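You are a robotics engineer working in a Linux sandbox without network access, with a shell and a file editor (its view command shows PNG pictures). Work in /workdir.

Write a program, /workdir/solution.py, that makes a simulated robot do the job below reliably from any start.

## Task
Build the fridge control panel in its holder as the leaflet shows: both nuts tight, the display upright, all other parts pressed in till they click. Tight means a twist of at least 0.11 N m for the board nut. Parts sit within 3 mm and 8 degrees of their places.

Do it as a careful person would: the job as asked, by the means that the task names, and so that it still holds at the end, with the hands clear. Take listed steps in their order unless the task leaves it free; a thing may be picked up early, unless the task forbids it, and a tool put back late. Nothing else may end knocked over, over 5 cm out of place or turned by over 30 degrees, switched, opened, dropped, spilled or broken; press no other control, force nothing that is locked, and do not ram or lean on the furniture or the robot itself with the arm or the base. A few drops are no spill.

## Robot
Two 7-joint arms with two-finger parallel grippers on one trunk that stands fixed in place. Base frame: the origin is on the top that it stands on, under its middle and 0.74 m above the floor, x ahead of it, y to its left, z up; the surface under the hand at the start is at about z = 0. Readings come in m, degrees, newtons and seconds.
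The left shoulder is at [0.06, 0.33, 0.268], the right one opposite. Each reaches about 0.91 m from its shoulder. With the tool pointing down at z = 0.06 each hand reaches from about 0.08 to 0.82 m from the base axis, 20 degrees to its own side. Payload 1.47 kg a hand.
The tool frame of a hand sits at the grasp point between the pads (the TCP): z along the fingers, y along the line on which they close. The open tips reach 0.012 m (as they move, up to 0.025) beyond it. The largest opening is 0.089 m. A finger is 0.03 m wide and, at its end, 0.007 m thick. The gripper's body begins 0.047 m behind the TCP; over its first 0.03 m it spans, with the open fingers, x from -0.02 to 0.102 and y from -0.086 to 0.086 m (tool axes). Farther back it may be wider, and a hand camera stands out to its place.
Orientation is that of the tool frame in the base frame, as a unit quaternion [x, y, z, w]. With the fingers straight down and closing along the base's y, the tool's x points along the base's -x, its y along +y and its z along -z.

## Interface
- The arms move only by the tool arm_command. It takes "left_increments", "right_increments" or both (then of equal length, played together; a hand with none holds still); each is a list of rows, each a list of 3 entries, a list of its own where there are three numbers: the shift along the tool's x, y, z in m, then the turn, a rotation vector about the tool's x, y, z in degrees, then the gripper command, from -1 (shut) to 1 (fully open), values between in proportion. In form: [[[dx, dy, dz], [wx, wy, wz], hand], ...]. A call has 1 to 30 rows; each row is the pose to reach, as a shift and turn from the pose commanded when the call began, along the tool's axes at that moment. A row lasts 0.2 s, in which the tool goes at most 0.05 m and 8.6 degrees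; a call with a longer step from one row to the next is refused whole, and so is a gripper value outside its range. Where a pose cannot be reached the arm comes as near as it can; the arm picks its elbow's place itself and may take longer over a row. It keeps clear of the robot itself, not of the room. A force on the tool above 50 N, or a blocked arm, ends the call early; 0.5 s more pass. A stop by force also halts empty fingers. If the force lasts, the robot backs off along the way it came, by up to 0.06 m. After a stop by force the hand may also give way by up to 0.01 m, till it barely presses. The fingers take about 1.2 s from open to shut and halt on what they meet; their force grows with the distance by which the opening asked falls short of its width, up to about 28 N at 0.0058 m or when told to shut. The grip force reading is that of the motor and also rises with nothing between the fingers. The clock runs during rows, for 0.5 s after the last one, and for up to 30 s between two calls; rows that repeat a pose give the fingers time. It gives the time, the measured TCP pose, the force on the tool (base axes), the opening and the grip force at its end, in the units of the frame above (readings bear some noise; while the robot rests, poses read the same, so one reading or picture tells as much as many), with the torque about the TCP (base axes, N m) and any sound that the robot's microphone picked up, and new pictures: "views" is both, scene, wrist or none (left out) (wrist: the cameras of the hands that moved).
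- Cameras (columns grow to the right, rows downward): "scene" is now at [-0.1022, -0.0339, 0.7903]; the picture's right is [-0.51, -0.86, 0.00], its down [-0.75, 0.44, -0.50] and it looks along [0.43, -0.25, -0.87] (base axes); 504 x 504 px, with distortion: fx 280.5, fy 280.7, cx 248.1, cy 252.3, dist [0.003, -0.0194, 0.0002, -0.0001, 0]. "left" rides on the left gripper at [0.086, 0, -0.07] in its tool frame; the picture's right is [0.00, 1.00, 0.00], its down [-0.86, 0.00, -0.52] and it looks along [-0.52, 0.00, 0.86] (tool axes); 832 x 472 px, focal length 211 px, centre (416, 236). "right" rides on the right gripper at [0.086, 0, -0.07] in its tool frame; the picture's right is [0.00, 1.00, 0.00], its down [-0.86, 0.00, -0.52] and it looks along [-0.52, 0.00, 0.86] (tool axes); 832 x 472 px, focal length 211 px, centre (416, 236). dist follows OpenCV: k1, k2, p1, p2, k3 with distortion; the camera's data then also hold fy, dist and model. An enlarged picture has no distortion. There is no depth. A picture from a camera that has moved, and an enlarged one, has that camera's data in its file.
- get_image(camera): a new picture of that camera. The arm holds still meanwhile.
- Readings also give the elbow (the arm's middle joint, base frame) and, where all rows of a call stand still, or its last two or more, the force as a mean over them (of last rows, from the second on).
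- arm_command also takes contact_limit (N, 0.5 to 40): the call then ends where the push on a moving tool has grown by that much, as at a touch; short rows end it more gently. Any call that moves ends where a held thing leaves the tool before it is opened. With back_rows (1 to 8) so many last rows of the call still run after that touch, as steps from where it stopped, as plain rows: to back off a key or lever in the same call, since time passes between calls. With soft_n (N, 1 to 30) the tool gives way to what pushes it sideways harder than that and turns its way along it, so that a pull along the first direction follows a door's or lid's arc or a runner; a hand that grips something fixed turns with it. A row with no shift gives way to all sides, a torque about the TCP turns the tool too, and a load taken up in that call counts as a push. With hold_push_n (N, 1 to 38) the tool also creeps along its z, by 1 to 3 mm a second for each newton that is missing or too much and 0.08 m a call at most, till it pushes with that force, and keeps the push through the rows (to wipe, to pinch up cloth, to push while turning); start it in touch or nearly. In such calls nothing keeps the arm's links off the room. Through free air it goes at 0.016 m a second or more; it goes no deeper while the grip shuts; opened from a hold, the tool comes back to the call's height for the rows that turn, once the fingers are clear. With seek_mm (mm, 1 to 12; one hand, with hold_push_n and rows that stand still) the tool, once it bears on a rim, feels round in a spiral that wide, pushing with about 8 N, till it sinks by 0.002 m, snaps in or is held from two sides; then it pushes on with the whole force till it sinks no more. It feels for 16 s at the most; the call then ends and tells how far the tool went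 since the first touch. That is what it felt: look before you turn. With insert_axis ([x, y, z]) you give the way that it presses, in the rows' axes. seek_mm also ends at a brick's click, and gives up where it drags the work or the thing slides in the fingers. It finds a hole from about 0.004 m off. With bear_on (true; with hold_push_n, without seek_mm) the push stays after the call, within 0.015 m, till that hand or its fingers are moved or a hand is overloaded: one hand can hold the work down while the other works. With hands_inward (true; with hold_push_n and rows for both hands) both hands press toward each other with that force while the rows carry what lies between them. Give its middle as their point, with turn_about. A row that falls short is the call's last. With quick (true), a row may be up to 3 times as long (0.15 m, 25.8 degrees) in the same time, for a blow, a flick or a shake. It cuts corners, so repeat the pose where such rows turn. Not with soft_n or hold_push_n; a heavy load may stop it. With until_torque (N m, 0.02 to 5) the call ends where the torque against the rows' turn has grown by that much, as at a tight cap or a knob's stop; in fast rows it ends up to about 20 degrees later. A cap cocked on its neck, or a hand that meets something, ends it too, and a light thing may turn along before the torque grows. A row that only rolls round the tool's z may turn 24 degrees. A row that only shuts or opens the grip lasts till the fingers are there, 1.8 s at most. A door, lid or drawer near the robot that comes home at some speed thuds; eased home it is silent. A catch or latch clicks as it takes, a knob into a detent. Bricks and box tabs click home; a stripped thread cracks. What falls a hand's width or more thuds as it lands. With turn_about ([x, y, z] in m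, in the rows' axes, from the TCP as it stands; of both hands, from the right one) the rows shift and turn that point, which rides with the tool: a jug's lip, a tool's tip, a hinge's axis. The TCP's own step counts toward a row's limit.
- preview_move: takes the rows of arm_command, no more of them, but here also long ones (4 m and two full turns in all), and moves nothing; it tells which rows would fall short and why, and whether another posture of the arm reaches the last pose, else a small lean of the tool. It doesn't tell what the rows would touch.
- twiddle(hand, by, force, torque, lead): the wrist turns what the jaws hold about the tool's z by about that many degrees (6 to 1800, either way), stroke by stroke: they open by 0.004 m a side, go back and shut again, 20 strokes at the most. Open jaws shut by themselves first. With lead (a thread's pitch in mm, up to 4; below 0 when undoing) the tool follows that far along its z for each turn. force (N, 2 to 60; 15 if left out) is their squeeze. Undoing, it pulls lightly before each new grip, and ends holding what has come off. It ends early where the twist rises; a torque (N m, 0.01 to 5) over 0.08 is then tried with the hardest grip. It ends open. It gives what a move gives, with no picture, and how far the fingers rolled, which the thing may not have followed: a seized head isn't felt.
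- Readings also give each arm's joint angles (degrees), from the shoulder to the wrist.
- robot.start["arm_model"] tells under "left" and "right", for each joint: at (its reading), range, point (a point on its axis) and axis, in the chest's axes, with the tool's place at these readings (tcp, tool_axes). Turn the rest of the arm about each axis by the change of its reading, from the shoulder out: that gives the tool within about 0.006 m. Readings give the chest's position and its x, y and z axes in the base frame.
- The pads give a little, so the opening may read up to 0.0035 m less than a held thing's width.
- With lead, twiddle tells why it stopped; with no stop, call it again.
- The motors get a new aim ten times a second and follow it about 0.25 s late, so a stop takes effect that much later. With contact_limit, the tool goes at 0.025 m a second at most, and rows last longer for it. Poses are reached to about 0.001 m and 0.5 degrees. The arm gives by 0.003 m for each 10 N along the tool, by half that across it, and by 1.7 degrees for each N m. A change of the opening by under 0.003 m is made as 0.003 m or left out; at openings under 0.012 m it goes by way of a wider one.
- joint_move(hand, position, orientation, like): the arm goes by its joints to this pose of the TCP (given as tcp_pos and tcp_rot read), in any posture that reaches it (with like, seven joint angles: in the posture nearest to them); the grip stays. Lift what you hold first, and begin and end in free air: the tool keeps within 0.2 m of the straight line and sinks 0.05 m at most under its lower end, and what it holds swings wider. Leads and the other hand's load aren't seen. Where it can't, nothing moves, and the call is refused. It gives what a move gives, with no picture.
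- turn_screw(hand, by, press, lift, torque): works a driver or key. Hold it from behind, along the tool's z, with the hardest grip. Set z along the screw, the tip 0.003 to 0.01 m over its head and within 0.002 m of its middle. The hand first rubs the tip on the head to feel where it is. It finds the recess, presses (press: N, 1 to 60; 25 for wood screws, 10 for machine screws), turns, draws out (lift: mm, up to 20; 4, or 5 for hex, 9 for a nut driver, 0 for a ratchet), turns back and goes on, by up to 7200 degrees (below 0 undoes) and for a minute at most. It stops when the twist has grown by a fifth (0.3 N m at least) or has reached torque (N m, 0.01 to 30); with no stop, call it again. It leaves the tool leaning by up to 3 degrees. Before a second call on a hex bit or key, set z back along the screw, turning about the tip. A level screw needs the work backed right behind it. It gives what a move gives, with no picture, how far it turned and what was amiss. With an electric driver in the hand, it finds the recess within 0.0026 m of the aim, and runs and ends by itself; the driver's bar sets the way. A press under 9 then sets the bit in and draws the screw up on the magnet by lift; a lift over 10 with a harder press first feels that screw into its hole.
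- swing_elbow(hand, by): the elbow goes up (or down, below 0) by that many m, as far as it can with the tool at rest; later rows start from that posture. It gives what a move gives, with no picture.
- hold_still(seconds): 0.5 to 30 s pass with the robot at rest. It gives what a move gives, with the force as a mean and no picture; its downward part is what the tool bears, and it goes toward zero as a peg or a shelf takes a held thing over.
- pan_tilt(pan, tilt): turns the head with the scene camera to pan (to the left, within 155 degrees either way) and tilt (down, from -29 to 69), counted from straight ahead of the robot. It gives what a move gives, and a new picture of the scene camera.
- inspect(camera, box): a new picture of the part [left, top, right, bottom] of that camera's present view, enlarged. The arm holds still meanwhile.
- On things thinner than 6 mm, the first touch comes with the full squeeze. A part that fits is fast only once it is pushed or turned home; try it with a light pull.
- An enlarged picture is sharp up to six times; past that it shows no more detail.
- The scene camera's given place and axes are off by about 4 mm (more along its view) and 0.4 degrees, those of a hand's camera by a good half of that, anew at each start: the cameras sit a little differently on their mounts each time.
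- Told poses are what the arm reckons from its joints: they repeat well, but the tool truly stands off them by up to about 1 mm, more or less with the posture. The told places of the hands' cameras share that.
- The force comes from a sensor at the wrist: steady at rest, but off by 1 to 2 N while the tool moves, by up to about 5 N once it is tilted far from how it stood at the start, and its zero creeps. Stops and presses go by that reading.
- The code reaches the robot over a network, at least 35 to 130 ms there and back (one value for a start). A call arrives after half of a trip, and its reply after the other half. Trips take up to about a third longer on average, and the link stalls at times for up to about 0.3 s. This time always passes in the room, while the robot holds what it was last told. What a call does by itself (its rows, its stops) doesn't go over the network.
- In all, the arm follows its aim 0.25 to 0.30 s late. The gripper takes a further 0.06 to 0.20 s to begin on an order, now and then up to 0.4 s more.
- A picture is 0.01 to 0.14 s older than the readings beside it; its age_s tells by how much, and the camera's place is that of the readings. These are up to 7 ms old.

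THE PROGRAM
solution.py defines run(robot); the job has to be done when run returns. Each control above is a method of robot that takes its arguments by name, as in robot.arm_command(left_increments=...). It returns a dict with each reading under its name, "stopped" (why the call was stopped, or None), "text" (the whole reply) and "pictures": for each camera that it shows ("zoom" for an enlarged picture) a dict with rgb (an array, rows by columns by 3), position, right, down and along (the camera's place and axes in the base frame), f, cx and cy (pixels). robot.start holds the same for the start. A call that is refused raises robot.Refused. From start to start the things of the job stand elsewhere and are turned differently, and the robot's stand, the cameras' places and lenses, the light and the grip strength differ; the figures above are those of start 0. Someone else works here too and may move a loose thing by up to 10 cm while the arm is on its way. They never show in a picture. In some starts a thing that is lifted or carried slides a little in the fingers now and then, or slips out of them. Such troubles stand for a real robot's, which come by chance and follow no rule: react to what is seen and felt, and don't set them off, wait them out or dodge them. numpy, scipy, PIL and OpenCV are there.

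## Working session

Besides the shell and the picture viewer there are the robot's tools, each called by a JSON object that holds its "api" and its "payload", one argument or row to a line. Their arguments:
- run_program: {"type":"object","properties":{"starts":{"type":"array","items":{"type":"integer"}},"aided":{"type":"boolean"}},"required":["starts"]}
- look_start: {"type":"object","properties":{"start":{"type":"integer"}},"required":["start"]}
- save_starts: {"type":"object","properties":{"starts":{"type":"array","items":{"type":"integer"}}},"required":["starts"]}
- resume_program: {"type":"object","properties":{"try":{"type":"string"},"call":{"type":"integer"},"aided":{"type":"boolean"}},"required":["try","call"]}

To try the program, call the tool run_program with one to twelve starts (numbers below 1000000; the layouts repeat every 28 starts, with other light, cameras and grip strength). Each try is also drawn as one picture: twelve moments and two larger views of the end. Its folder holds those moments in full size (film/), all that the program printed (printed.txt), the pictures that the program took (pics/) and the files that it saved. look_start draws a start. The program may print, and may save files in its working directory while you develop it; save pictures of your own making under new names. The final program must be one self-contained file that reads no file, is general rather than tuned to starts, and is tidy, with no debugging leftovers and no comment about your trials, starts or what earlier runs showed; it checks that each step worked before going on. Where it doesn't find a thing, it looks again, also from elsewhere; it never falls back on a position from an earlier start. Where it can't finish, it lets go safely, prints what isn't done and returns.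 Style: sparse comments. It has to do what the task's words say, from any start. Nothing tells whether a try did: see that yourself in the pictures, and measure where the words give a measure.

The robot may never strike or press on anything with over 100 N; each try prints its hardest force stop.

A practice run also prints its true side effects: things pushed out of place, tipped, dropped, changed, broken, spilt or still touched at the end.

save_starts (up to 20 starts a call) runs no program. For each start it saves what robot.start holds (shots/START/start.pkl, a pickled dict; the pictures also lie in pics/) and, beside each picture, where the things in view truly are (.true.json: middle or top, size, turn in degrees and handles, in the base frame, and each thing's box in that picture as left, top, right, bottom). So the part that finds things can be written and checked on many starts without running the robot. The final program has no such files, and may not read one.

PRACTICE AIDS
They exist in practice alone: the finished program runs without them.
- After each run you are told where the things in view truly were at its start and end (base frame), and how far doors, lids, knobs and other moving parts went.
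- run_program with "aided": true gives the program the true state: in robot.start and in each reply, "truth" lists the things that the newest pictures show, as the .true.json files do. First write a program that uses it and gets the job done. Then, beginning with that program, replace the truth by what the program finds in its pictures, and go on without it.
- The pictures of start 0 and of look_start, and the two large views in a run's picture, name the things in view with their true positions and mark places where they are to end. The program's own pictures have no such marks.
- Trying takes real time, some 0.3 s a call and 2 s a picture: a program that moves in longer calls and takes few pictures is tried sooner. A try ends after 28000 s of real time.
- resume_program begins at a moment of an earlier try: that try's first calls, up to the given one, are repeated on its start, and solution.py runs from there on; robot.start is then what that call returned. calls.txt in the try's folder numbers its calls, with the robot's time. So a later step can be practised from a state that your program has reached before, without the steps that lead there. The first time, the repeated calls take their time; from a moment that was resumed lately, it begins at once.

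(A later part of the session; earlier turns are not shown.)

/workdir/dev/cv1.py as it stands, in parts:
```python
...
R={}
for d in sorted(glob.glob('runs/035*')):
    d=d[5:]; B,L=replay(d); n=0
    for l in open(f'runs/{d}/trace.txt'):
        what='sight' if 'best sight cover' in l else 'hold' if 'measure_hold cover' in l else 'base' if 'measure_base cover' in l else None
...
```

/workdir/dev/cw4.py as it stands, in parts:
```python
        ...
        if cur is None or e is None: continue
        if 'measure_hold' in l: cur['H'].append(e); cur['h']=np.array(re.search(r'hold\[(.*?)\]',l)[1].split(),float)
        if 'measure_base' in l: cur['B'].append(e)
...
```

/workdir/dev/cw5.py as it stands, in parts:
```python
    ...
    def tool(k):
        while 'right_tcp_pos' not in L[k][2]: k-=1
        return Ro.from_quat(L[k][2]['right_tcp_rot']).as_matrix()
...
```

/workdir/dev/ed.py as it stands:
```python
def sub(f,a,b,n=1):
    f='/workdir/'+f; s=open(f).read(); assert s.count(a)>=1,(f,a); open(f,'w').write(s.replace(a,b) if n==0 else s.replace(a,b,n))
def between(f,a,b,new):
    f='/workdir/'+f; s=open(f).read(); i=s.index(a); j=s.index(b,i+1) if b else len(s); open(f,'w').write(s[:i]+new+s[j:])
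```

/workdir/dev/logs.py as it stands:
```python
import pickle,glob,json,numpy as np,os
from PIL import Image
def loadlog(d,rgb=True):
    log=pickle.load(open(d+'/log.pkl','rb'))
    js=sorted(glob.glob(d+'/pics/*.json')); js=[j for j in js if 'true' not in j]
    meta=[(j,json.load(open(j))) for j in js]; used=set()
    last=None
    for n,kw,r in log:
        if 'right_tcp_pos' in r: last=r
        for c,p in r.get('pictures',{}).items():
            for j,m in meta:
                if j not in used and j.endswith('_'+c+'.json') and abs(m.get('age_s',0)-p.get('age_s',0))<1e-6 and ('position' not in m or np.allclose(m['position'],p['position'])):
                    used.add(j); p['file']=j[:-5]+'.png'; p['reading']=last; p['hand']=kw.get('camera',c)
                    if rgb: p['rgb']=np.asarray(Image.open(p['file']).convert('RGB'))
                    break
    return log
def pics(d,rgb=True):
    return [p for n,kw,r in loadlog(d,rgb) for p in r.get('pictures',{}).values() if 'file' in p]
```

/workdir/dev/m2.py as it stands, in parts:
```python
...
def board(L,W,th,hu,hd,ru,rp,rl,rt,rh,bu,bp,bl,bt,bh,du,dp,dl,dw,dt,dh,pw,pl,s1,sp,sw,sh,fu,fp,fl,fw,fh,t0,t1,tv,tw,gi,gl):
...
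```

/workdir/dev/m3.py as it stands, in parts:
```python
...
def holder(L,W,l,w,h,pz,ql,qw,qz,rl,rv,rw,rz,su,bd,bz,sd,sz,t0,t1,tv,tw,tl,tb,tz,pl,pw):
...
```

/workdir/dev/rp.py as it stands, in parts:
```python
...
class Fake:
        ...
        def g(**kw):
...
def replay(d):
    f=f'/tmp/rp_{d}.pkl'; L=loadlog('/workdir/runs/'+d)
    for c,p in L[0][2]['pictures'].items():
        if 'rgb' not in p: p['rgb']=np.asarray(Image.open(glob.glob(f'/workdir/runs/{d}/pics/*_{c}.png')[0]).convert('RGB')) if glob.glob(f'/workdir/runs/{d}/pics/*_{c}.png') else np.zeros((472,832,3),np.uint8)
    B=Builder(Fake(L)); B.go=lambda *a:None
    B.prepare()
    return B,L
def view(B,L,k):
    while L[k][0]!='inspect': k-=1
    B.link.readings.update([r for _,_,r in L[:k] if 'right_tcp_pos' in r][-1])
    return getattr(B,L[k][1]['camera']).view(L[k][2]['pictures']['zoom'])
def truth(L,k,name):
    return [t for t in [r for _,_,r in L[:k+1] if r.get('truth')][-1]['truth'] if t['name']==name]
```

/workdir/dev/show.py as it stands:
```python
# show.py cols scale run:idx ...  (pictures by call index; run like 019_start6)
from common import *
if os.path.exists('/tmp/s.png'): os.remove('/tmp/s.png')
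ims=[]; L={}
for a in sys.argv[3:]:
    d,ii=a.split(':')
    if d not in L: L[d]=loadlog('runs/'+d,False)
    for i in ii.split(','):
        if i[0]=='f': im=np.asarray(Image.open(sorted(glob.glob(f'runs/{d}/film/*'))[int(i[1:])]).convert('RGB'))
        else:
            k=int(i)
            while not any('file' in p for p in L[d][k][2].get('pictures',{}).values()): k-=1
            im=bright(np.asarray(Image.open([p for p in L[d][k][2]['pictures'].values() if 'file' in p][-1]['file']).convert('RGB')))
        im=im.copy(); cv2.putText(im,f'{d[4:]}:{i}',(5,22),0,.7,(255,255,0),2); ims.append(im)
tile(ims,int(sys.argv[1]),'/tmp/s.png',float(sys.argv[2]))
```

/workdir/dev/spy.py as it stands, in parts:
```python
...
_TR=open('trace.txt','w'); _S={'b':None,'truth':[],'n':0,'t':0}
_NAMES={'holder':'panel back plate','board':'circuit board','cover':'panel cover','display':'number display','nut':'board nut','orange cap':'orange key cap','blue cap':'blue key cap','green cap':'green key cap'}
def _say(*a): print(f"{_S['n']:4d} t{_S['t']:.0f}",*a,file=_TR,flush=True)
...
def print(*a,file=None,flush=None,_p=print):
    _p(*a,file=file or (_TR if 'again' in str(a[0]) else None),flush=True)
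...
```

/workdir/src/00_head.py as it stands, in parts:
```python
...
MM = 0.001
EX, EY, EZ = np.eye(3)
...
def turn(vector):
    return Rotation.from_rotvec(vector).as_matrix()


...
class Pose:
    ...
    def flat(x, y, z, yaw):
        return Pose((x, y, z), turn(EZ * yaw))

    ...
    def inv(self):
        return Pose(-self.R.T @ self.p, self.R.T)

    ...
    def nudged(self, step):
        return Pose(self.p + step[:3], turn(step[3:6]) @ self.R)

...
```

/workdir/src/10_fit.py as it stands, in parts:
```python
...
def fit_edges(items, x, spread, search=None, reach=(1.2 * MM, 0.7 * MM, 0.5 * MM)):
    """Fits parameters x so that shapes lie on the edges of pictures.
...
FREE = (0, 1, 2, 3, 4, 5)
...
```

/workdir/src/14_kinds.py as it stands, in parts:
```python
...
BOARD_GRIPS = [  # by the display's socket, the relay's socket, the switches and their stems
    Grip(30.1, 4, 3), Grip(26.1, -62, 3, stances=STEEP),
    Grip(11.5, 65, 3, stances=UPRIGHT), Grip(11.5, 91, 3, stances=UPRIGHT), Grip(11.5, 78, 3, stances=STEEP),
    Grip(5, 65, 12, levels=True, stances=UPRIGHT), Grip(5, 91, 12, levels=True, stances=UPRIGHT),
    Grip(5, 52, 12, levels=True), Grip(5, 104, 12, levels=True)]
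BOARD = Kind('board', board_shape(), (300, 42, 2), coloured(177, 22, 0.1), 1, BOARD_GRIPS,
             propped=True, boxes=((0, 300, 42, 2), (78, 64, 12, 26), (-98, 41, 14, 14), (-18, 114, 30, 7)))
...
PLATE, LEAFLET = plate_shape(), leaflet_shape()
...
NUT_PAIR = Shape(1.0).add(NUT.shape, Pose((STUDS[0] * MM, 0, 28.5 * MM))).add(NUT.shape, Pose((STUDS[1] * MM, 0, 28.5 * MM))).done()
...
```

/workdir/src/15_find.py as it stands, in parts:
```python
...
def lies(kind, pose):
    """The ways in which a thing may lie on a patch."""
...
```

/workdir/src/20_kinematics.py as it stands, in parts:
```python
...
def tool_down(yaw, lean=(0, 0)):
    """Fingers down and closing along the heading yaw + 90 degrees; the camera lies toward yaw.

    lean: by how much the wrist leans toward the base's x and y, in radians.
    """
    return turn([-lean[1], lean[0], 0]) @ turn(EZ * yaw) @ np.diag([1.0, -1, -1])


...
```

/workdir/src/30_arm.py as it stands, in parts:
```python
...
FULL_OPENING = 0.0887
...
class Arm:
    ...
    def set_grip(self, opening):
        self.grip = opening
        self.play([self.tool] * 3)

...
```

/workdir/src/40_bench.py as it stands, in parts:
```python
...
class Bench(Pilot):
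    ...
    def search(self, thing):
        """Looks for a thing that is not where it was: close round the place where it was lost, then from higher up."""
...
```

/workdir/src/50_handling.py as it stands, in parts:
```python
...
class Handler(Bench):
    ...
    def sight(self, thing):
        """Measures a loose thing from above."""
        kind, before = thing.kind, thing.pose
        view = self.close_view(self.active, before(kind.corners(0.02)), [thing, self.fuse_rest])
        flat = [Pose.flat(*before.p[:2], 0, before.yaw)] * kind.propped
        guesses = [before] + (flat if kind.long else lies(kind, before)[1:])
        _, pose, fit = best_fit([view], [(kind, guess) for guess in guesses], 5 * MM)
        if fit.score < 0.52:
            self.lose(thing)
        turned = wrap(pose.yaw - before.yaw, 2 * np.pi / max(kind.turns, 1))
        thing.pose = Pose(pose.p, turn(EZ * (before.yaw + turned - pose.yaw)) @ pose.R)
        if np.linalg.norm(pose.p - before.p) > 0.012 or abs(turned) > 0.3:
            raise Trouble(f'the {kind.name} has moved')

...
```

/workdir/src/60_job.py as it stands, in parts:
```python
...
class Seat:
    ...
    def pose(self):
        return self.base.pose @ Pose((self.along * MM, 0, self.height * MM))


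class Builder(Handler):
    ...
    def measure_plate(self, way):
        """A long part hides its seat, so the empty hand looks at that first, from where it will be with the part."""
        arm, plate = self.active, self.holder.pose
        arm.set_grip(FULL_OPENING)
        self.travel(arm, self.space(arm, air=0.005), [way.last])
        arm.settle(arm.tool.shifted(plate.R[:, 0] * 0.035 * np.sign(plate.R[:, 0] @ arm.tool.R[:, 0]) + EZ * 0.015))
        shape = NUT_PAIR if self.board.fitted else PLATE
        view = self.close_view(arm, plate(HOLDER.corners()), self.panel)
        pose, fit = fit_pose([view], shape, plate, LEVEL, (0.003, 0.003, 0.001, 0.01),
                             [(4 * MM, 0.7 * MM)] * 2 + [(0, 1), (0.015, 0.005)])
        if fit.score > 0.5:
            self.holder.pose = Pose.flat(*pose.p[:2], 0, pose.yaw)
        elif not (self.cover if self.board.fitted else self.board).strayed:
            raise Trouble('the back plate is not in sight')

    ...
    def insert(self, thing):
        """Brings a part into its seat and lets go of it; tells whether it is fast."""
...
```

```bash
cd /workdir && cat src/00_head.py src/30_arm.py src/35_pilot.py
```

```text
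"""Builds the fridge control panel: board, nuts, fuse, buzzer, relay, display, cover, key caps."""
import contextlib
import copy
import itertools
from dataclasses import dataclass, replace

import cv2
import numpy as np
from scipy.optimize import minimize
from scipy.sparse.csgraph import dijkstra
from scipy.spatial.transform import Rotation

MM = 0.001
EX, EY, EZ = np.eye(3)


class Trouble(Exception):
    """A step did not work; it may be tried again."""


class Refusal(Trouble):
    """The robot did not take a call."""


class NoWay(Trouble):
    """An arm cannot get to a place."""


class Misfit(Trouble):
    """A part does not go home."""


class Stuck(Trouble):
    """A part cannot be lifted, for it is fast in the panel."""


class GiveUp(Exception):
    """The job cannot be finished."""


# ---------------------------------------------------------------- geometry

def turn(vector):
    return Rotation.from_rotvec(vector).as_matrix()


def turn_vector(matrix):
    return Rotation.from_matrix(matrix).as_rotvec()


def unit(vector):
    return vector / np.linalg.norm(vector, axis=-1, keepdims=True)


def wrap(angle, period=2 * np.pi):
    return (angle + period / 2) % period - period / 2


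class Pose:
    def __init__(self, p=(0, 0, 0), R=None):
        self.p = np.array(p, float)
        self.R = np.eye(3) if R is None else np.array(R, float)

    @staticmethod
    def flat(x, y, z, yaw):
        return Pose((x, y, z), turn(EZ * yaw))

    def __matmul__(self, other):
        return Pose(self.p + self.R @ other.p, self.R @ other.R)

    def __call__(self, points):
        return np.asarray(points) @ self.R.T + self.p

    def inv(self):
        return Pose(-self.R.T @ self.p, self.R.T)

    def shifted(self, by):
        return Pose(self.p + by, self.R)

    def nudged(self, step):
        return Pose(self.p + step[:3], turn(step[3:6]) @ self.R)

    def step_to(self, other):
        return np.r_[other.p - self.p, turn_vector(other.R @ self.R.T)]

    @property
    def yaw(self):
        return np.arctan2(self.R[1, 0], self.R[0, 0])

    @property
    def tilt(self):
        return np.arccos(np.clip(self.R[2, 2], -1, 1))




# ---------------------------------------------------------------- driving an arm

FULL_OPENING = 0.0887
GIVE = 0.3 * MM  # for each newton along the tool; half of it across
MOUNT_SPREAD = np.array([3, 3, 6, 5, 5, 5]) * MM


def straight(start, end, step=0.04, angle=0.12):
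    """Evenly spaced poses after start, up to end."""
    change = start.step_to(end)
    count = int(max(np.linalg.norm(change[:3]) / step, np.linalg.norm(change[3:]) / angle)) + 1
    return [start.nudged(change * k / count) for k in range(1, count + 1)]


class Link:
    """The robot and its newest readings."""

    def __init__(self, robot):
        self.robot, self.readings, self.sounds = robot, dict(robot.start), []

    def call(self, name, **arguments):
        try:
            reply = getattr(self.robot, name)(**arguments)
        except self.robot.Refused as refusal:
            raise Refusal(f'{name} was refused: {refusal}') from None
        self.readings.update(reply)
        if reply.get('heard'):
            self.sounds.append(str(reply['heard']))
        return reply


class Arm:
    def __init__(self, link, side):
        self.link, self.side = link, side
        self.chain = Chain(link.robot.start, side)
        self.grip = self.opening
        self.first = link.robot.start['pictures'][side]
        self.eye = self.tool.inv() @ camera_pose(self.first)
        self.mount, self.tint = np.zeros(6), np.ones(3)

    def reading(self, name):
        return np.array(self.link.readings[f'{self.side}_{name}'])

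    @property
    def tool(self):
        return Pose(self.reading('tcp_pos'), Rotation.from_quat(self.reading('tcp_rot')).as_matrix())

    @property
    def joints(self):
        return np.radians(self.reading('joint angles'))

    @property
    def force(self):
        return self.reading('contact_force')

    @property
    def opening(self):
        return float(self.reading('opening'))

    def view(self, picture):
        tool = camera_pose(picture) @ self.eye.inv()
        screens = [(hand_screen(self.opening), tool), (Balls(self.chain.balls(self.joints[None])[0]), Pose())]
        return View(picture, self.mount, self.tint, tool, screens + [block.screen() for block in STAND])

    def enlarge(self, low, high):
        """A new picture that holds a box of the whole view."""
        size = np.array(self.first['rgb'].shape[1::-1])
        low, high = np.clip([low, high], 0, size)
        half = size / 2 * max(((high - low) / size).max(), 1 / 6)
        middle = np.clip((low + high) / 2, half, size - half)
        box = np.rint(np.r_[middle - half, middle + half]).astype(int).tolist()
        return self.view(self.link.call('inspect', camera=self.side, box=box)['pictures']['zoom'])

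    def look(self, points):
        pixels = View(self.first).project(points, self.tool @ self.eye @ Pose().nudged(self.mount))
        return self.enlarge(pixels.min(0), pixels.max(0))

    def calibrate(self):
        """Finds how the camera sits on its mount from the sight of the fingers; tells whether it did."""
        sights = []
        for opening in (0.02, 0.05, FULL_OPENING):
            self.set_grip(opening)
            view = self.look(self.tool([(x, y, z) for x, z in ((-0.016, 0.03), (0.016, -0.015)) for y in (-0.06, 0.06)]))
            view.screens = []
            sights.append((view, finger_shape(self.opening), lambda x, view: (view.tool, view.mounted(x))))
        search = [(5 * MM, MM), (5 * MM, MM), (12 * MM, 2 * MM)] + [(0, 1)] * 3
        fit = fit_edges(sights, np.zeros(6), MOUNT_SPREAD, search, np.array([1.2, 0.8, 0.5, 0.4, 0.3]) * MM)
        if fit.score > 0.4:
            self.mount = fit.x
        return fit.score > 0.4

    def balls(self):
        hand = hand_balls(self.opening)
        return np.vstack([self.chain.balls(self.joints[None])[0], np.c_[self.tool(hand[:, :3]), hand[:, 3]]])

    def command(self, rows, **options):
        """rows: a shift, a turn in degrees and an opening, in the tool's axes."""
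        rows = [[np.array(shift, float).tolist(), np.array(degrees, float).tolist(),
                 float(np.clip(2 * opening / FULL_OPENING - 1, -1, 1))] for shift, degrees, opening in rows]
        return self.link.call('arm_command', **{f'{self.side}_increments': rows}, **options)

    def play(self, poses, **options):
        """Runs through tool poses, which count from the measured pose."""
        steps = [self.tool.inv() @ pose for pose in poses]
        return self.command([(step.p, np.degrees(turn_vector(step.R)), self.grip) for step in steps], **options)

    def move(self, pose, step=0.02, **options):
        distance = np.linalg.norm(pose.p - self.tool.p)
        return self.play(straight(self.tool, pose, max(step, distance / 29)), **options)

    def settle(self, pose):
        """Goes to a pose as closely as the motors' steps allow."""
        for _ in range(4):
            if self.move(pose, contact_limit=12)['stopped']:
                raise Trouble(f'the {self.side} hand has met something')
            miss = np.abs(self.tool.step_to(pose))
            if miss[:2].max() < 0.6 * MM and miss[2] < MM and miss[3:].max() < 0.0055:
                return
        if miss[:3].max() > 2 * MM:
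            raise Trouble(f'the {self.side} hand does not get to its place')

    def shift(self, by, step=0.02, **options):
        return self.move(self.tool.shifted(by), step, **options)

    def sink(self, depth, step=0.002, limit=4):
        """Goes down by depth or till it touches twice at one height; returns how far it stopped short."""
        goal, before = self.tool.p[2] - depth, np.inf
        for _ in range(5):
            stopped = self.shift(EZ * (goal - self.tool.p[2]), step, contact_limit=limit)['stopped']
            if not stopped or before - self.tool.p[2] < MM or self.tool.p[2] - goal < MM:
                break
            before = self.tool.p[2]
        return self.tool.p[2] - goal

        self.grip = opening
        self.play([self.tool] * 3)

    def swing(self, posture):
        """Goes to a posture by the joints."""
        position, rotation = (v[0] for v in self.chain.tcp(posture[None]))
        reply = self.link.call('joint_move', hand=self.side, position=position.tolist(),
                               orientation=Rotation.from_matrix(rotation).as_quat().tolist(),
                               like=np.degrees(posture).tolist())
        if reply['stopped']:
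            raise Trouble(f'the {self.side} arm was stopped on its way')


@dataclass(eq=False)
class Thing:
    """pose is None while its place is not known; grip is the one in use.

    fitted: it is part of the panel. strayed: it has been lost from sight, so it may have tumbled.
    """
    kind: Kind
    pose: Pose = None
    grip: Grip = None
    fitted: bool = False
    strayed: bool = False

    @property
    def width(self):
        return self.grip.width * MM

    @property
    def opening(self):
        return self.width + self.grip.spare * MM

    @property
    def pinched(self):
        """Its pose once the pads have shut on it: they take away a slight roll, and any in a grip that levels."""
        if not self.kind.propped or self.pose.tilt > 0.14 and not self.grip.levels:
            return self.pose
        pivot = EZ * (self.grip.tip + 7) * MM * self.grip.levels
        return self.pose @ Pose(pivot, turn(EX * -np.arcsin(self.pose.R[2, 1]))) @ Pose(-pivot)

    @property
    def forms(self):
        """The ways in which it may stand; only the display shows whether it is upside down."""
        if self.strayed and self.kind is COVER:
            return [PROPPED_COVER]
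        if not self.strayed or self.kind.name not in FORMS:
            return [self.kind]
        upright, lying, inverted = FORMS[self.kind.name]
        return [upright, lying, inverted] if upright is DISPLAY else [inverted if self.kind is inverted else upright, lying]

    def blocks(self):
        boxes = self.kind.boxes or [(0, *self.kind.size)]
        return [Block(self.pose @ Pose((x * MM, 0, size[2] * MM / 2)), np.array(size) * MM / 2) for x, *size in boxes]


class Pilot:
    """Moves the arms clear of the room, the things on the bench and each other."""

    def __init__(self, robot):
        self.link = Link(robot)
        self.left, self.right = Arm(self.link, 'left'), Arm(self.link, 'right')
        self.random = np.random.default_rng(1)
        self.room, self.things = [], []

    def known(self, skip=()):
        return [thing for thing in self.things if thing.pose and thing not in skip]

    def other(self, arm):
        return self.left if arm is self.right else self.right

    def space(self, arm, skip=(), opening=None, load=None, air=0.0):
        """The arm's free space; with air, it is for travel and keeps above what may lie about unseen."""
        blocks = [block for thing in self.known(skip) for block in thing.blocks()]
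        blocks += [Block.between((0.13, -2, 0), (2, 2, 0.022))] * bool(air)
        return Space(arm.chain, self.room, blocks, self.other(arm).balls(), arm.opening if opening is None else opening, load, air)

    def drive(self, arm, space, postures, check, stride=0.6):
        """Goes through postures, in short strides where the robot refuses a long one; tells whether the way stayed free."""
        for posture in postures:
            begin = arm.joints
            count = int(space.distance(begin, posture) / stride) + 1
            for k in range(1, count + 1):
                aim = begin + (posture - begin) * k / count
                if not space.passable(arm.joints, aim, min(0, *space.clearance(np.array([arm.joints, aim]))) - 3 * MM):
                    return False
                try:
                    arm.swing(aim)
                except Refusal:
                    if stride < 0.2 or not self.drive(arm, space, [aim], check, 0.13):
                        space.barred.append(((arm.joints + aim) / 2, 0.4 * space.distance(arm.joints, aim)))
                        return False
                check()
        return True

    def travel(self, arm, space, goals, check=lambda: None):
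        """Goes to the first of the postures to which there is a way; returns its index."""
        tried = []
        for index, goal in enumerate(goals):
            if len(tried) < 5 and all(space.distance(goal, before) > 0.3 for before in tried):
                tried.append(goal)
                for _ in range(8):
                    route = space.route(arm.joints, goal, self.random)
                    if route is None:
                        break
                    if self.drive(arm, space, route, check):
                        return index
        raise NoWay(f'there is no free way for the {arm.side} arm')

    def go(self, arm, poses):
        """Takes the empty hand to one of the tool poses."""
        space = self.space(arm, air=0.008)
        postures = space.postures(poses, arm.joints)[0]
        if not len(postures):
            raise Trouble(f'a place is out of reach of the {arm.side} arm')
        self.travel(arm, space, postures[np.argsort(space.strain(postures) + 0.5 * space.distance(postures, arm.joints))])
```

```bash
cd /workdir && python - <<'E'
import sys; sys.path.insert(0,'dev')
from ed import sub
sub('src/50_handling.py',"""        flat = [Pose.flat(*before.p[:2], 0, before.yaw)] * kind.propped
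        guesses = [before] + (flat if kind.long else lies(kind, before)[1:])
""","""        guesses = [before] + ([Pose.flat(*before.p[:2], 0, before.yaw)] if kind.propped else lies(kind, before)[1:])
""")
sub('src/60_job.py',"""        arm, plate = self.active, self.holder.pose
        arm.set_grip(FULL_OPENING)
""","""        arm, plate = self.active, self.holder.pose
        part, shape = (self.cover, NUT_PAIR) if self.board.fitted else (self.board, PLATE)
        if np.linalg.norm((part.pose.p - plate.p)[:2]) < 0.03:
            return
        arm.set_grip(FULL_OPENING)
""")
sub('src/60_job.py',"""        shape = NUT_PAIR if self.board.fitted else PLATE
""","")
sub('src/60_job.py',"elif not (self.cover if self.board.fitted else self.board).strayed:","elif not part.strayed:")
E
for s in 231 259 250; do grep -v stroke runs/035_start$s/trace.txt | cut -c1-170 | awk '/best sight nut/{exit} NR>1'; echo; done; python dev/show.py 2 0.8 035_start231:46,58 035_start259:46,58
```

```text
  38 t56   fit measure_plate pin/plate s0.78 n469 d[0.8 0.5 0.5] r[ 0.  0. -0.] 
  46 t68   best sight board s0.92 m0.98 n780 d[ 0.3 -0.  -0.9] tilt2.8  TRUE err[-0.2  0.3 -0.5] yaw0.3 tilt3 z[0.004, 0.046]
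  51 t74 sink 0.3 of 18 F[-1.1  0.2  2.1]
  53 t77 take == board right g12@65,0,13 o12.5 lean2 q[ 90. -16. -31. 161. 163. -36. 166.]
  56 t80 REFUSED joint_move was refused: it found no way there; nothing moved
  63 t87 measure_hold board s0.41 hold[-66.    0.3  27.7] TRUE err[-0.8 -0.6  6.6] yaw-0.1 tilt5 z[0.036, 0.083]
  65 t88 measure_hold board s0.59 hold[-65.7  -0.7  31.1] TRUE err[-0.5  0.3  3.5] yaw-0.3 tilt6 z[0.025, 0.074]
  70 t97 sink 4.4 of 18 F[-0.2 -0.7  1.1]
  73 t100   refine board s0.88 n653 d[0.8 1.1 0.6] tilt1.0  TRUE err[0.1 0.2 0.6] yaw0.2 tilt0 z[0.026, 0.052]

  41 t59   fit measure_plate pin/plate s0.68 n467 d[ 1.3  0.6 -0.3] r[ 0.   0.  -0.1] 
  49 t70   best sight board s0.86 m0.96 n783 d[ 1.  -0.3 -1.2] tilt3.3  TRUE err[-0.2 -0.7  0.5] yaw0.4 tilt3 z[0.004, 0.046]
  51 t74 sink 0.6 of 18 F[-0.2  0.4  0.3]
  53 t77 take == board right g12@65,0,13 o12.4 lean3 q[ 91. -16. -32. 160. 163. -36. 166.]
  56 t80 REFUSED joint_move was refused: it found no way there; nothing moved
  64 t89 measure_hold board s0.43 hold[-64.7  -0.4  27.1] TRUE err[-0.3 -1.   7.9] yaw-0.2 tilt5 z[0.032, 0.082]
  66 t90 measure_hold board s0.48 hold[-64.7  -0.5  27.1] TRUE err[-0.5 -1.2  7.3] yaw-0.2 tilt5 z[0.025, 0.072]
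  71 t96 sink 11.9 of 18 F[0.2 5.2 0.1]
  74 t98 measure_hold board s0.46 hold[-64.7  -0.5  26.1] TRUE err[-0.7 -1.   7.5] yaw-0.1 tilt5 z[0.027, 0.07]
  77 t102 sink 13.1 of 18 F[0.2 5.2 0. ]
  80 t104 measure_hold board s0.48 hold[-64.7  -0.9  25.3] TRUE err[-0.4 -0.9  8.1] yaw-0.0 tilt5 z[0.028, 0.071]
  87 t114 sink 5.5 of 18 F[ 0.3 -0.2  1.5]
  90 t117   refine board s0.85 n654 d[ 0.8 -0.3  0.2] tilt0.3  TRUE err[ 0.1 -0.9  0.2] yaw0.1 tilt0 z[0.026, 0.052]

  37 t55   fit measure_plate pin/plate s0.81 n459 d[-1.4  0.2 -0.6] r[ 0.  0. -0.] 
  42 t63   best sight board s0.88 m0.94 n727 d[ 0.2  0.2 -0.6] tilt25.2  TRUE err[-1.  -0.6  0.9] yaw0.5 tilt24 z[0.0, 0.041]
  44 t66 sink 0.3 of 18 F[ 0.  -0.1 -0.1]
  46 t70 take == board right g5@65,0,13 o5.3 lean1 q[  12.  -20.   21.  163. -168.  -37.  116.]
  49 t73 REFUSED joint_move was refused: it found no way there; nothing moved
  57 t82 measure_hold board s0.88 hold[-64.2   0.   35.5] TRUE err[ 0.8  0.1 -0.2] yaw0.1 tilt0 z[0.051, 0.078]
  59 t83 measure_hold board s0.91 hold[-63.4  -0.   39.3] TRUE err[-0.2  0.7  0.8] yaw0.0 tilt3 z[0.032, 0.073]
  62 t89 sink 1.6 of 18 F[-0.4 -0.2  1.7]
  65 t92   refine board s0.89 n518 d[0.6 0.1 0.1] tilt0.4  TRUE err[0.9 0.4 0.1] yaw0.1 tilt0 z[0.026, 0.052]
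```

```bash
cd /workdir && grep -h "take == board" runs/03[1235]*/trace.txt | awk '{print $7,$8}' | sort | uniq -c | sort -k2 | head -50; cat > dev/hb1.py <<'E'
# hold fits of the board: old search against a search about the grip
from rp import *
import re,time
def fit2(views,shape,pose,free,spread,search,frame,**more):
    local=frame.inv()@pose
    def posed(x):
        step=np.zeros(6); step[list(free)]=x
        return frame@Pose().nudged(step)@local
    f=fit_edges([(v,shape,lambda x,view:(posed(x),view.camera)) for v in views],np.zeros(len(free)),np.array(spread),search,**more)
    return posed(f.x),f
np.set_printoptions(precision=1)
for d in sorted(glob.glob('runs/035*')):
    d=d[5:]; B,L=replay(d); hold=None
    for l in open(f'runs/{d}/trace.txt'):
        k=int(l.split()[0]) if l.split()[0].isdigit() else 0
        m=re.search(r'take == board (\w+) g(\d+)@(-?\d+)',l)
        if m:
            grip=[g for g in BOARD_GRIPS if round(g.width)==int(m[2]) and g.along==int(m[3])][0]; hold=None; take=l
        if 'measure_hold board' in l:
            v=view(B,L,k); t=truth(L,k,'circuit board')[0]
            if hold is None:
                R=min((Pose.flat(0,0,0,0).R@(tool_down(h)@turn(EY*np.radians(le))).T for h in (0,np.pi) for le in (0,25,-20,10,-10)),key=lambda R:np.linalg.norm(v.tool.R@R-turn(EZ*np.radians(t['yaw']))))
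                hold=Pose(np.array(re.search(r'hold\[(.*?)\]',l)[1].split(),float)*MM,R)
            pose=v.tool@hold; sw=.08*grip.levels; out=[]
            for name,frame,pitch,spread in (('old',Pose.flat(*pose.p,pose.yaw),.06,.03),('new',Pose.flat(*pose((grip.along*MM,0,grip.tip*MM)),pose.yaw),.1,.05)):
                t0=time.time()
                p,f=fit2([v],BOARD.shape,pose,FREE,(.004,.001,.002,.01,spread,.01+sw),[(8*MM,MM),(0,1),(4*MM,2*MM),(0,1),(pitch,.008),(sw,.008)],frame,reach=np.array([2,1.2,.7,.5])*MM)
                out.append(f"{name} s{f.score:.2f} tilt{np.degrees(p.tilt):.1f} e{(p((0,0,.013))-t['centre'])*1e3} {time.time()-t0:.1f}s")
            print(d[9:],k,grip.width,grip.along,'true tilt',t['tilt'],*out)
E
python dev/hb1.py
```

```text
      2 g-62,0,13 o25.8
      6 g-62,0,13 o25.9
      3 g-62,0,13 o26.0
      1 g-62,0,13 o26.1
      1 g12@65,0,13 o11.9
      1 g12@65,0,13 o12.1
      1 g12@65,0,13 o12.4
      1 g12@65,0,13 o12.5
      3 g26@-62,0,13 o26.0
      2 g30@4,0,13 o30.0
      2 g4,0,13 o29.9
     13 g4,0,13 o30.0
      4 g4,0,13 o30.1
      1 g5@65,0,13 o5.2
      1 g5@65,0,13 o5.3
      1 g5@91,0,13 o4.8
      1 g78,0,13 o11.9
     10 g78,0,13 o12.0
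      2 g78,0,13 o12.1
      1 g78,0,13 o12.2
231 63 11.5 65 true tilt 5 old s0.41 tilt0.5 e[-1.  -0.6  7.3] 0.0s new s0.79 tilt3.2 e[-0.2 -0.1  0.4] 0.1s
231 65 11.5 65 true tilt 6 old s0.58 tilt2.6 e[-0.6  0.3  3.5] 0.0s new s0.79 tilt3.7 e[-1.   0.4  1.1] 0.1s
233 49 26.1 -62 true tilt 1 old s0.89 tilt0.2 e[0.2 0.6 0.2] 0.1s new s0.89 tilt0.2 e[0.2 0.6 0.2] 0.1s
233 54 26.1 -62 true tilt 1 old s0.88 tilt0.1 e[-0.6 -0.   0.6] 0.1s new s0.88 tilt0.1 e[-0.6 -0.   0.6] 0.1s
237 52 11.5 65 true tilt 1 old s0.92 tilt1.1 e[1.1 0.2 1.6] 0.1s new s0.92 tilt1.1 e[1.1 0.2 1.6] 0.1s
237 54 11.5 65 true tilt 0 old s0.90 tilt0.2 e[0.4 1.  1.2] 0.1s new s0.90 tilt0.2 e[0.4 1.  1.2] 0.1s
238 49 30.1 4 true tilt 1 old s0.87 tilt0.4 e[ 1.  -0.5  0.5] 0.1s new s0.87 tilt0.4 e[ 1.  -0.5  0.5] 0.1s
238 51 30.1 4 true tilt 1 old s0.88 tilt0.1 e[ 0.2 -0.4  0.2] 0.1s new s0.88 tilt0.1 e[ 0.2 -0.4  0.2] 0.1s
239 51 11.5 65 true tilt 0 old s0.89 tilt0.3 e[-0.1 -0.1  0.1] 0.0s new s0.89 tilt0.3 e[-0.1 -0.1  0.1] 0.0s
239 53 11.5 65 true tilt 0 old s0.86 tilt0.2 e[-0.4  0.3  0.1] 0.0s new s0.86 tilt0.2 e[-0.4  0.3  0.1] 0.0s
248 51 26.1 -62 true tilt 0 old s0.88 tilt0.2 e[ 0.5 -0.5  0.5] 0.1s new s0.88 tilt0.2 e[ 0.5 -0.5  0.5] 0.1s
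248 56 26.1 -62 true tilt 0 old s0.89 tilt0.3 e[ 0.6 -0.1  0.3] 0.1s new s0.89 tilt0.3 e[ 0.6 -0.1  0.3] 0.1s
249 56 26.1 -62 true tilt 1 old s0.87 tilt0.3 e[-0.9 -0.1 -0.1] 0.1s new s0.87 tilt0.3 e[-0.9 -0.1 -0.1] 0.1s
249 59 26.1 -62 true tilt 0 old s0.83 tilt0.3 e[-1.1  0.4  0.3] 0.1s new s0.83 tilt0.3 e[-1.1  0.4  0.3] 0.1s
250 57 5 65 true tilt 0 old s0.88 tilt0.1 e[ 0.8  0.1 -0.2] 0.1s new s0.88 tilt0.1 e[ 0.8  0.1 -0.2] 0.1s
250 59 5 65 true tilt 3 old s0.91 tilt2.9 e[-0.2  0.7  0.8] 0.1s new s0.91 tilt2.9 e[-0.2  0.7  0.8] 0.2s
251 53 30.1 4 true tilt 0 old s0.85 tilt0.2 e[0.2 0.3 0.7] 0.1s new s0.85 tilt0.2 e[0.2 0.3 0.7] 0.1s
251 58 30.1 4 true tilt 0 old s0.85 tilt0.3 e[0.  1.2 0.1] 0.1s new s0.86 tilt0.3 e[0.  1.2 0.1] 0.1s
253 51 5 91 true tilt 0 old s0.84 tilt0.1 e[-0.3 -0.4  0.3] 0.1s new s0.82 tilt0.1 e[-0.4 -0.4  0.3] 0.1s
253 55 5 91 true tilt 0 old s0.86 tilt0.1 e[ 0.  -0.3  0.9] 0.1s new s0.86 tilt0.1 e[-0.  -0.3  0.9] 0.1s
259 64 11.5 65 true tilt 5 old s0.44 tilt0.6 e[-0.3 -1.   7.9] 0.1s new s0.71 tilt4.3 e[-0.4 -0.6  0.7] 0.1s
259 66 11.5 65 true tilt 5 old s0.51 tilt1.2 e[-0.6 -1.4  9.9] 0.1s new s0.51 tilt1.2 e[-0.6 -1.5  9.9] 0.1s
259 74 11.5 65 true tilt 5 old s0.44 tilt0.7 e[-0.9 -1.   7.6] 0.1s new s0.45 tilt0.8 e[-0.9 -1.   7.6] 0.1s
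259 80 11.5 65 true tilt 5 old s0.43 tilt0.7 e[-0.9 -0.9  7.9] 0.1s new s0.69 tilt2.8 e[-1.1 -0.3  0.6] 0.1s
278 58 5 65 true tilt 0 old s0.77 tilt0.1 e[-0.1 -0.6 -0.3] 0.1s new s0.76 tilt0.1 e[-0.2 -0.6 -0.3] 0.2s
278 60 5 65 true tilt 0 old s0.80 tilt0.4 e[-0.6  0.3 -0.1] 0.1s new s0.79 tilt0.4 e[-0.6  0.3 -0.1] 0.2s
```

```bash
cd /workdir && python dev/show.py 2 0.8 035_start259:49,64,66,74 && python - <<'E'
import sys; sys.path.insert(0,'dev')
from logs import *
import numpy as np
for d in ('035_start259','035_start231'):
  L=loadlog('/workdir/runs/'+d,False)
  for k in range(49,66):
    n,kw,r=L[k]; b=[t for t in r.get('truth') or [] if t['name']=='circuit board']
    if b and n!='inspect': print(k,n[:4],r.get('right_tcp_pos'),r.get('right_opening'),r.get('right_gripper_force'),b[0]['centre'],b[0]['tilt'],b[0]['foot_top_z'])
E
```

```text
50 arm_ [0.1629, -0.2154, 0.0543] 0.0248 0.0 [0.159, -0.28, 0.025] 3 [0.004, 0.046]
51 arm_ [0.1627, -0.2154, 0.0369] 0.0248 0.1 [0.159, -0.28, 0.025] 3 [0.004, 0.046]
52 arm_ [0.1628, -0.2153, 0.037] 0.0119 27.6 [0.159, -0.28, 0.025] 3 [0.004, 0.046]
53 arm_ [0.1649, -0.2147, 0.0751] 0.0124 27.5 [0.163, -0.281, 0.054] 5 [0.028, 0.079]
54 join [0.1648, -0.2152, 0.1354] 0.0119 28.0 [0.163, -0.281, 0.114] 5 [0.088, 0.139]
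55 join [0.3494, -0.2145, 0.1504] 0.0119 28.3 [0.397, -0.264, 0.139] 34 [0.109, 0.169]
57 join [0.3736, -0.2086, 0.1607] 0.0119 28.0 [0.429, -0.25, 0.156] 38 [0.113, 0.198]
58 join [0.3904, -0.2002, 0.1711] 0.0119 27.7 [0.452, -0.233, 0.172] 40 [0.118, 0.226]
59 join [0.4011, -0.1909, 0.1786] 0.0119 27.5 [0.466, -0.213, 0.186] 42 [0.119, 0.253]
60 join [0.4059, -0.181, 0.1843] 0.0119 27.8 [0.473, -0.192, 0.197] 43 [0.119, 0.274]
61 join [0.4038, -0.1711, 0.1874] 0.0119 27.8 [0.471, -0.171, 0.205] 43 [0.118, 0.291]
62 join [0.3471, -0.1678, 0.151] 0.0119 27.5 [0.39, -0.115, 0.165] 27 [0.086, 0.245]
63 join [0.2642, -0.2805, 0.0789] 0.0119 27.8 [0.265, -0.215, 0.057] 5 [0.032, 0.082]
65 arm_ [0.2659, -0.281, 0.0697] 0.0119 28.5 [0.267, -0.215, 0.049] 5 [0.025, 0.072]
49 arm_ [0.1633, -0.2132, 0.0547] 0.0248 0.0 [0.159, -0.28, 0.025] 3 [0.004, 0.046]
50 arm_ [0.163, -0.2143, 0.0545] 0.0248 0.0 [0.159, -0.28, 0.025] 3 [0.004, 0.046]
51 arm_ [0.1635, -0.2142, 0.0368] 0.0243 0.0 [0.159, -0.28, 0.025] 3 [0.004, 0.046]
52 arm_ [0.1635, -0.2146, 0.0369] 0.012 28.6 [0.159, -0.281, 0.025] 3 [0.004, 0.046]
53 arm_ [0.1644, -0.2137, 0.0745] 0.0125 28.1 [0.163, -0.281, 0.053] 5 [0.027, 0.079]
54 join [0.1646, -0.2133, 0.1351] 0.012 27.4 [0.162, -0.28, 0.112] 6 [0.086, 0.139]
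55 join [0.3462, -0.2139, 0.149] 0.012 28.3 [0.395, -0.265, 0.138] 35 [0.107, 0.169]
57 join [0.3738, -0.2055, 0.1606] 0.012 27.8 [0.432, -0.246, 0.157] 40 [0.112, 0.203]
58 join [0.3923, -0.1946, 0.1727] 0.012 28.4 [0.457, -0.223, 0.177] 42 [0.116, 0.237]
59 join [0.4014, -0.1828, 0.1814] 0.012 27.7 [0.47, -0.198, 0.193] 44 [0.118, 0.268]
60 join [0.4021, -0.1718, 0.1866] 0.012 27.8 [0.471, -0.173, 0.204] 44 [0.117, 0.291]
61 join [0.3479, -0.1679, 0.1507] 0.012 28.0 [0.391, -0.114, 0.165] 27 [0.086, 0.245]
62 join [0.2652, -0.2789, 0.0802] 0.012 28.4 [0.266, -0.212, 0.06] 5 [0.036, 0.083]
64 arm_ [0.2661, -0.2806, 0.0705] 0.012 27.9 [0.267, -0.215, 0.049] 6 [0.025, 0.074]
```

View /tmp/s.png

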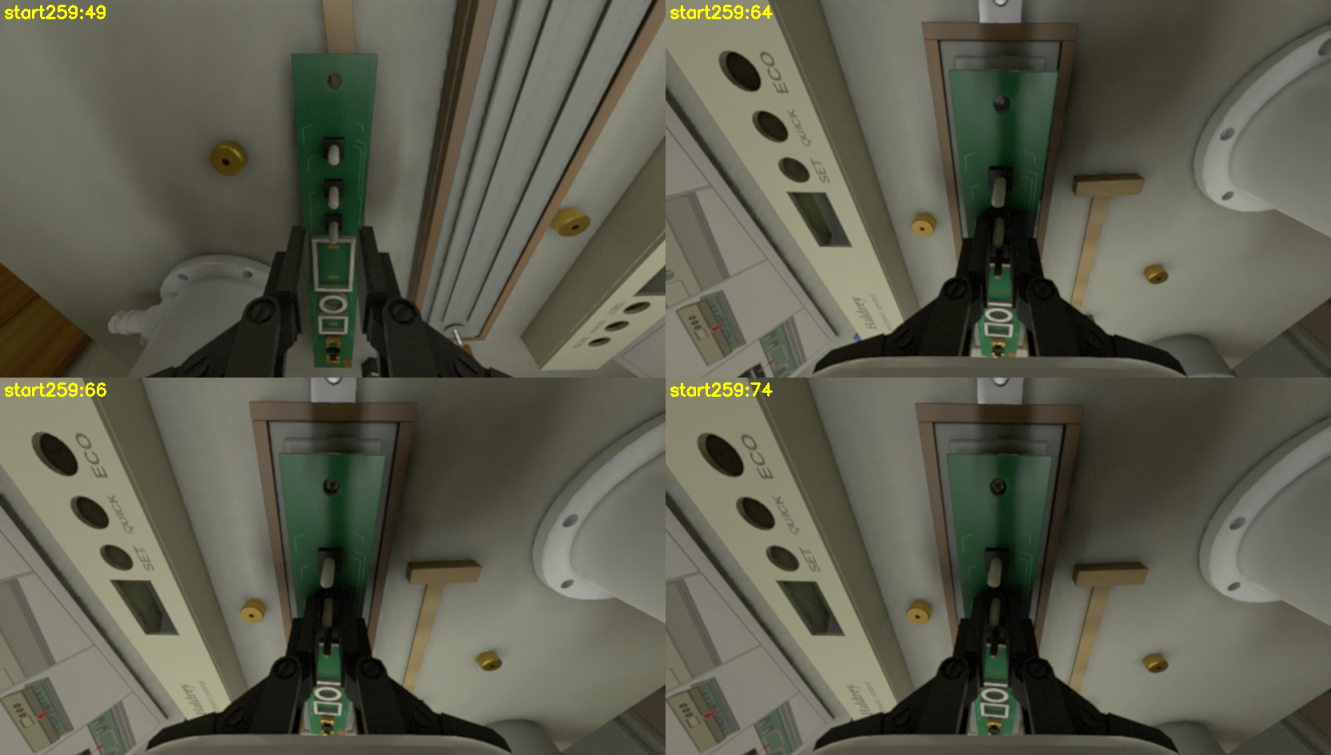

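```bash
cd /workdir && for f in runs/03[1235]*/trace.txt; do if grep -q -E "take == board \w+ (g78|g12@|g5@)" $f; then echo $(echo $f | cut -c6-17) L$(( $(echo $f | sed 's/.*start//; s/\/.*//') % 28 )) $(grep -m1 "best sight board" $f | sed 's/.*tilt\([0-9.]*\)  TRUE err/t\1 /; s/ z\[.*//') "|" $(grep -B1 -m1 "take == board" $f | head -1 | awk '{print $3,$4}') $(grep -m1 "take == board" $f | awk '{print $7,$8,$9}') $(grep "measure_hold board" $f | head -2 | sed 's/.*board \(s[0-9.]*\) .*\(tilt[0-9]*\).*/\1 \2/'); fi; done
```

```text
031_start110 L26 t23.9 [ 0.5 -1.4 0.5] yaw0.6 tilt24 | sink -0.2 g78,0,13 o12.0 lean41 s0.64 tilt1 s0.59 tilt0
031_start127 L15 t3.0 [-0. -0.5 0.6] yaw0.3 tilt3 | sink -0.0 g78,0,13 o12.1 lean3 s0.88 tilt1 s0.85 tilt0
031_start91/ L7 t3.4 [ 0.7 -0.9 1.2] yaw0.5 tilt3 | sink 0.3 g78,0,13 o12.2 lean28 s0.84 tilt1 s0.88 tilt1
032_start113 L1 t0.3 [ 0.6 -0.3 1.1] yaw0.1 tilt0 | sink 0.1 g78,0,13 o12.0 lean25 s0.91 tilt1 s0.90 tilt0
033_start203 L7 t3.2 [-0.3 -0.7 1. ] yaw0.2 tilt3 | sink -0.2 g78,0,13 o12.0 lean28
033_start209 L13 t22.3 [ 0.8 -0.7 0.4] yaw0.1 tilt21 | sink -0.2 g78,0,13 o11.9 lean22 s0.95 tilt1 s0.95 tilt0
033_start222 L26 t24.6 [-0.1 -1.2 0.2] yaw0.5 tilt24 | sink -0.1 g78,0,13 o12.0 lean42 s0.83 tilt3 s0.84 tilt1
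033_start225 L1 t4.5 [-1. -0.5 3.1] yaw0.1 tilt0 | sink -0.0 g78,0,13 o12.1 lean26 s0.90 tilt1 s0.90 tilt0
035_start231 L7 t2.8 [-0.2 0.3 -0.5] yaw0.3 tilt3 | sink 0.3 g12@65,0,13 o12.5 lean2 s0.41 tilt5 s0.59 tilt6
035_start237 L13 t22.4 [0.3 0.2 0.7] yaw-0.2 tilt21 | sink 0.2 g12@65,0,13 o11.9 lean22 s0.92 tilt1 s0.90 tilt0
035_start239 L15 t2.9 [ 0.5 0. -0.2] yaw0.4 tilt3 | sink 0.4 g12@65,0,13 o12.1 lean3 s0.89 tilt0 s0.86 tilt0
035_start250 L26 t25.2 [-1. -0.6 0.9] yaw0.5 tilt24 | sink 0.3 g5@65,0,13 o5.3 lean1 s0.88 tilt0 s0.91 tilt3
035_start253 L1 t1.6 [ 1.1 -0.4 -0.6] yaw-0.0 tilt0 | sink -0.2 g5@91,0,13 o4.8 lean0 s0.85 tilt0 s0.87 tilt0
035_start259 L7 t3.3 [-0.2 -0.7 0.5] yaw0.4 tilt3 | sink 0.6 g12@65,0,13 o12.4 lean3 s0.43 tilt5 s0.48 tilt5
035_start278 L26 t26.6 [-0.4 -0.4 0.2] yaw0.6 tilt24 | sink 0.1 g5@65,0,13 o5.2 lean0 s0.77 tilt0 s0.80 tilt0
```

```bash
cd /workdir && python - <<'E'
import sys; sys.path.insert(0,'dev')
from logs import *
import numpy as np
for d,ks in (('035_start259',range(51,55)),('035_start231',range(51,55)),('035_start239',range(44,50))):
  L=loadlog('/workdir/runs/'+d,False)
  for k in ks:
    n,kw,r=L[k]; b=[t for t in r.get('truth') or [] if t['name']=='circuit board']
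    if b and n!='inspect': print(k,n[:4],r.get('right_tcp_pos'),r.get('right_opening'),r.get('right_contact_force'),r.get('right_moment'),b[0]['centre'],b[0]['tilt'],b[0]['foot_top_z'],b[0]['yaw'])
  print([(t['name'],t['centre']) for t in L[k][2]['truth'] if abs(t['centre'][0]-.16)<.08])
E
ls shots/7/ shots/7/pics; python dev/show.py 2 1.0 035_start259:f0,f1
```

```text
51 arm_ [0.1627, -0.2154, 0.0369] 0.0248 [-0.2, 0.4, 0.3] [-0.08, -0.01, 0.0] [0.159, -0.28, 0.025] 3 [0.004, 0.046] 86.0
52 arm_ [0.1628, -0.2153, 0.037] 0.0119 [0.1, 0.4, 0.5] [-0.06, -0.02, 0.02] [0.159, -0.28, 0.025] 3 [0.004, 0.046] 86.0
53 arm_ [0.1649, -0.2147, 0.0751] 0.0124 [3.1, 0.6, -2.1] [0.22, -0.16, 0.35] [0.163, -0.281, 0.054] 5 [0.028, 0.079] 88.0
54 join [0.1648, -0.2152, 0.1354] 0.0119 [-0.1, 0.2, -0.6] [0.0, -0.02, 0.0] [0.163, -0.281, 0.114] 5 [0.088, 0.139] 88.0
[('circuit board', [0.163, -0.281, 0.114]), ('board nut', [0.101, -0.182, 0.006]), ('number display', [0.208, -0.478, 0.009]), ('board rest', [0.175, -0.189, 0.006]), ('mist bottle', [0.215, 0.367, 0.056]), ('scouring block', [0.215, 0.296, 0.039])]
51 arm_ [0.1635, -0.2142, 0.0368] 0.0243 [-1.1, 0.2, 2.1] [0.02, -0.05, -0.01] [0.159, -0.28, 0.025] 3 [0.004, 0.046] 86.0
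52 arm_ [0.1635, -0.2146, 0.0369] 0.012 [-0.1, 0.0, 4.2] [0.02, -0.05, 0.01] [0.159, -0.281, 0.025] 3 [0.004, 0.046] 87.0
53 arm_ [0.1644, -0.2137, 0.0745] 0.0125 [4.4, -0.7, -3.1] [0.39, -0.26, 0.55] [0.163, -0.281, 0.053] 5 [0.027, 0.079] 88.0
54 join [0.1646, -0.2133, 0.1351] 0.012 [-0.1, -0.2, -0.7] [0.07, -0.01, 0.0] [0.162, -0.28, 0.112] 6 [0.086, 0.139] 88.0
[('circuit board', [0.162, -0.28, 0.112]), ('board nut', [0.101, -0.182, 0.006]), ('number display', [0.208, -0.478, 0.009]), ('board rest', [0.175, -0.189, 0.006]), ('mist bottle', [0.215, 0.367, 0.056]), ('scouring block', [0.215, 0.296, 0.039])]
44 arm_ [0.1897, -0.1598, 0.0502] 0.0248 [0.0, 0.1, -0.1] [-0.01, 0.01, 0.0] [0.191, -0.226, 0.021] 3 [0.0, 0.041] 91.0
45 arm_ [0.19, -0.1603, 0.0326] 0.0248 [0.2, 0.0, -0.2] [0.0, 0.04, 0.0] [0.191, -0.226, 0.021] 3 [0.0, 0.041] 91.0
46 arm_ [0.19, -0.1604, 0.0326] 0.0121 [0.2, -0.2, -0.1] [0.01, 0.05, -0.01] [0.191, -0.226, 0.021] 3 [0.0, 0.041] 91.0
47 arm_ [0.1897, -0.1608, 0.0758] 0.0121 [0.7, 0.0, -1.0] [0.05, 0.1, 0.0] [0.191, -0.226, 0.063] 3 [0.043, 0.083] 91.0
48 join [0.299, -0.1546, 0.1391] 0.0121 [0.1, -0.5, -0.7] [0.1, -0.01, 0.01] [0.258, -0.2, 0.113] 11 [0.074, 0.153] 47.0
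49 join [0.3707, -0.2706, 0.1328] 0.0121 [0.6, 0.2, -1.0] [-0.03, 0.04, 0.0] [0.31, -0.255, 0.108] 9 [0.073, 0.143] -14.0
[('board nut', [0.103, -0.178, 0.006]), ('board nut', [0.206, -0.667, 0.006]), ('board rest', [0.218, -0.417, 0.006])]
shots/7/:
pics
start.pkl

shots/7/pics:
000_left.json
000_left.png
000_left.true.json
000_right.json
000_right.png
000_right.true.json
000_scene.json
000_scene.png
000_scene.true.json
```

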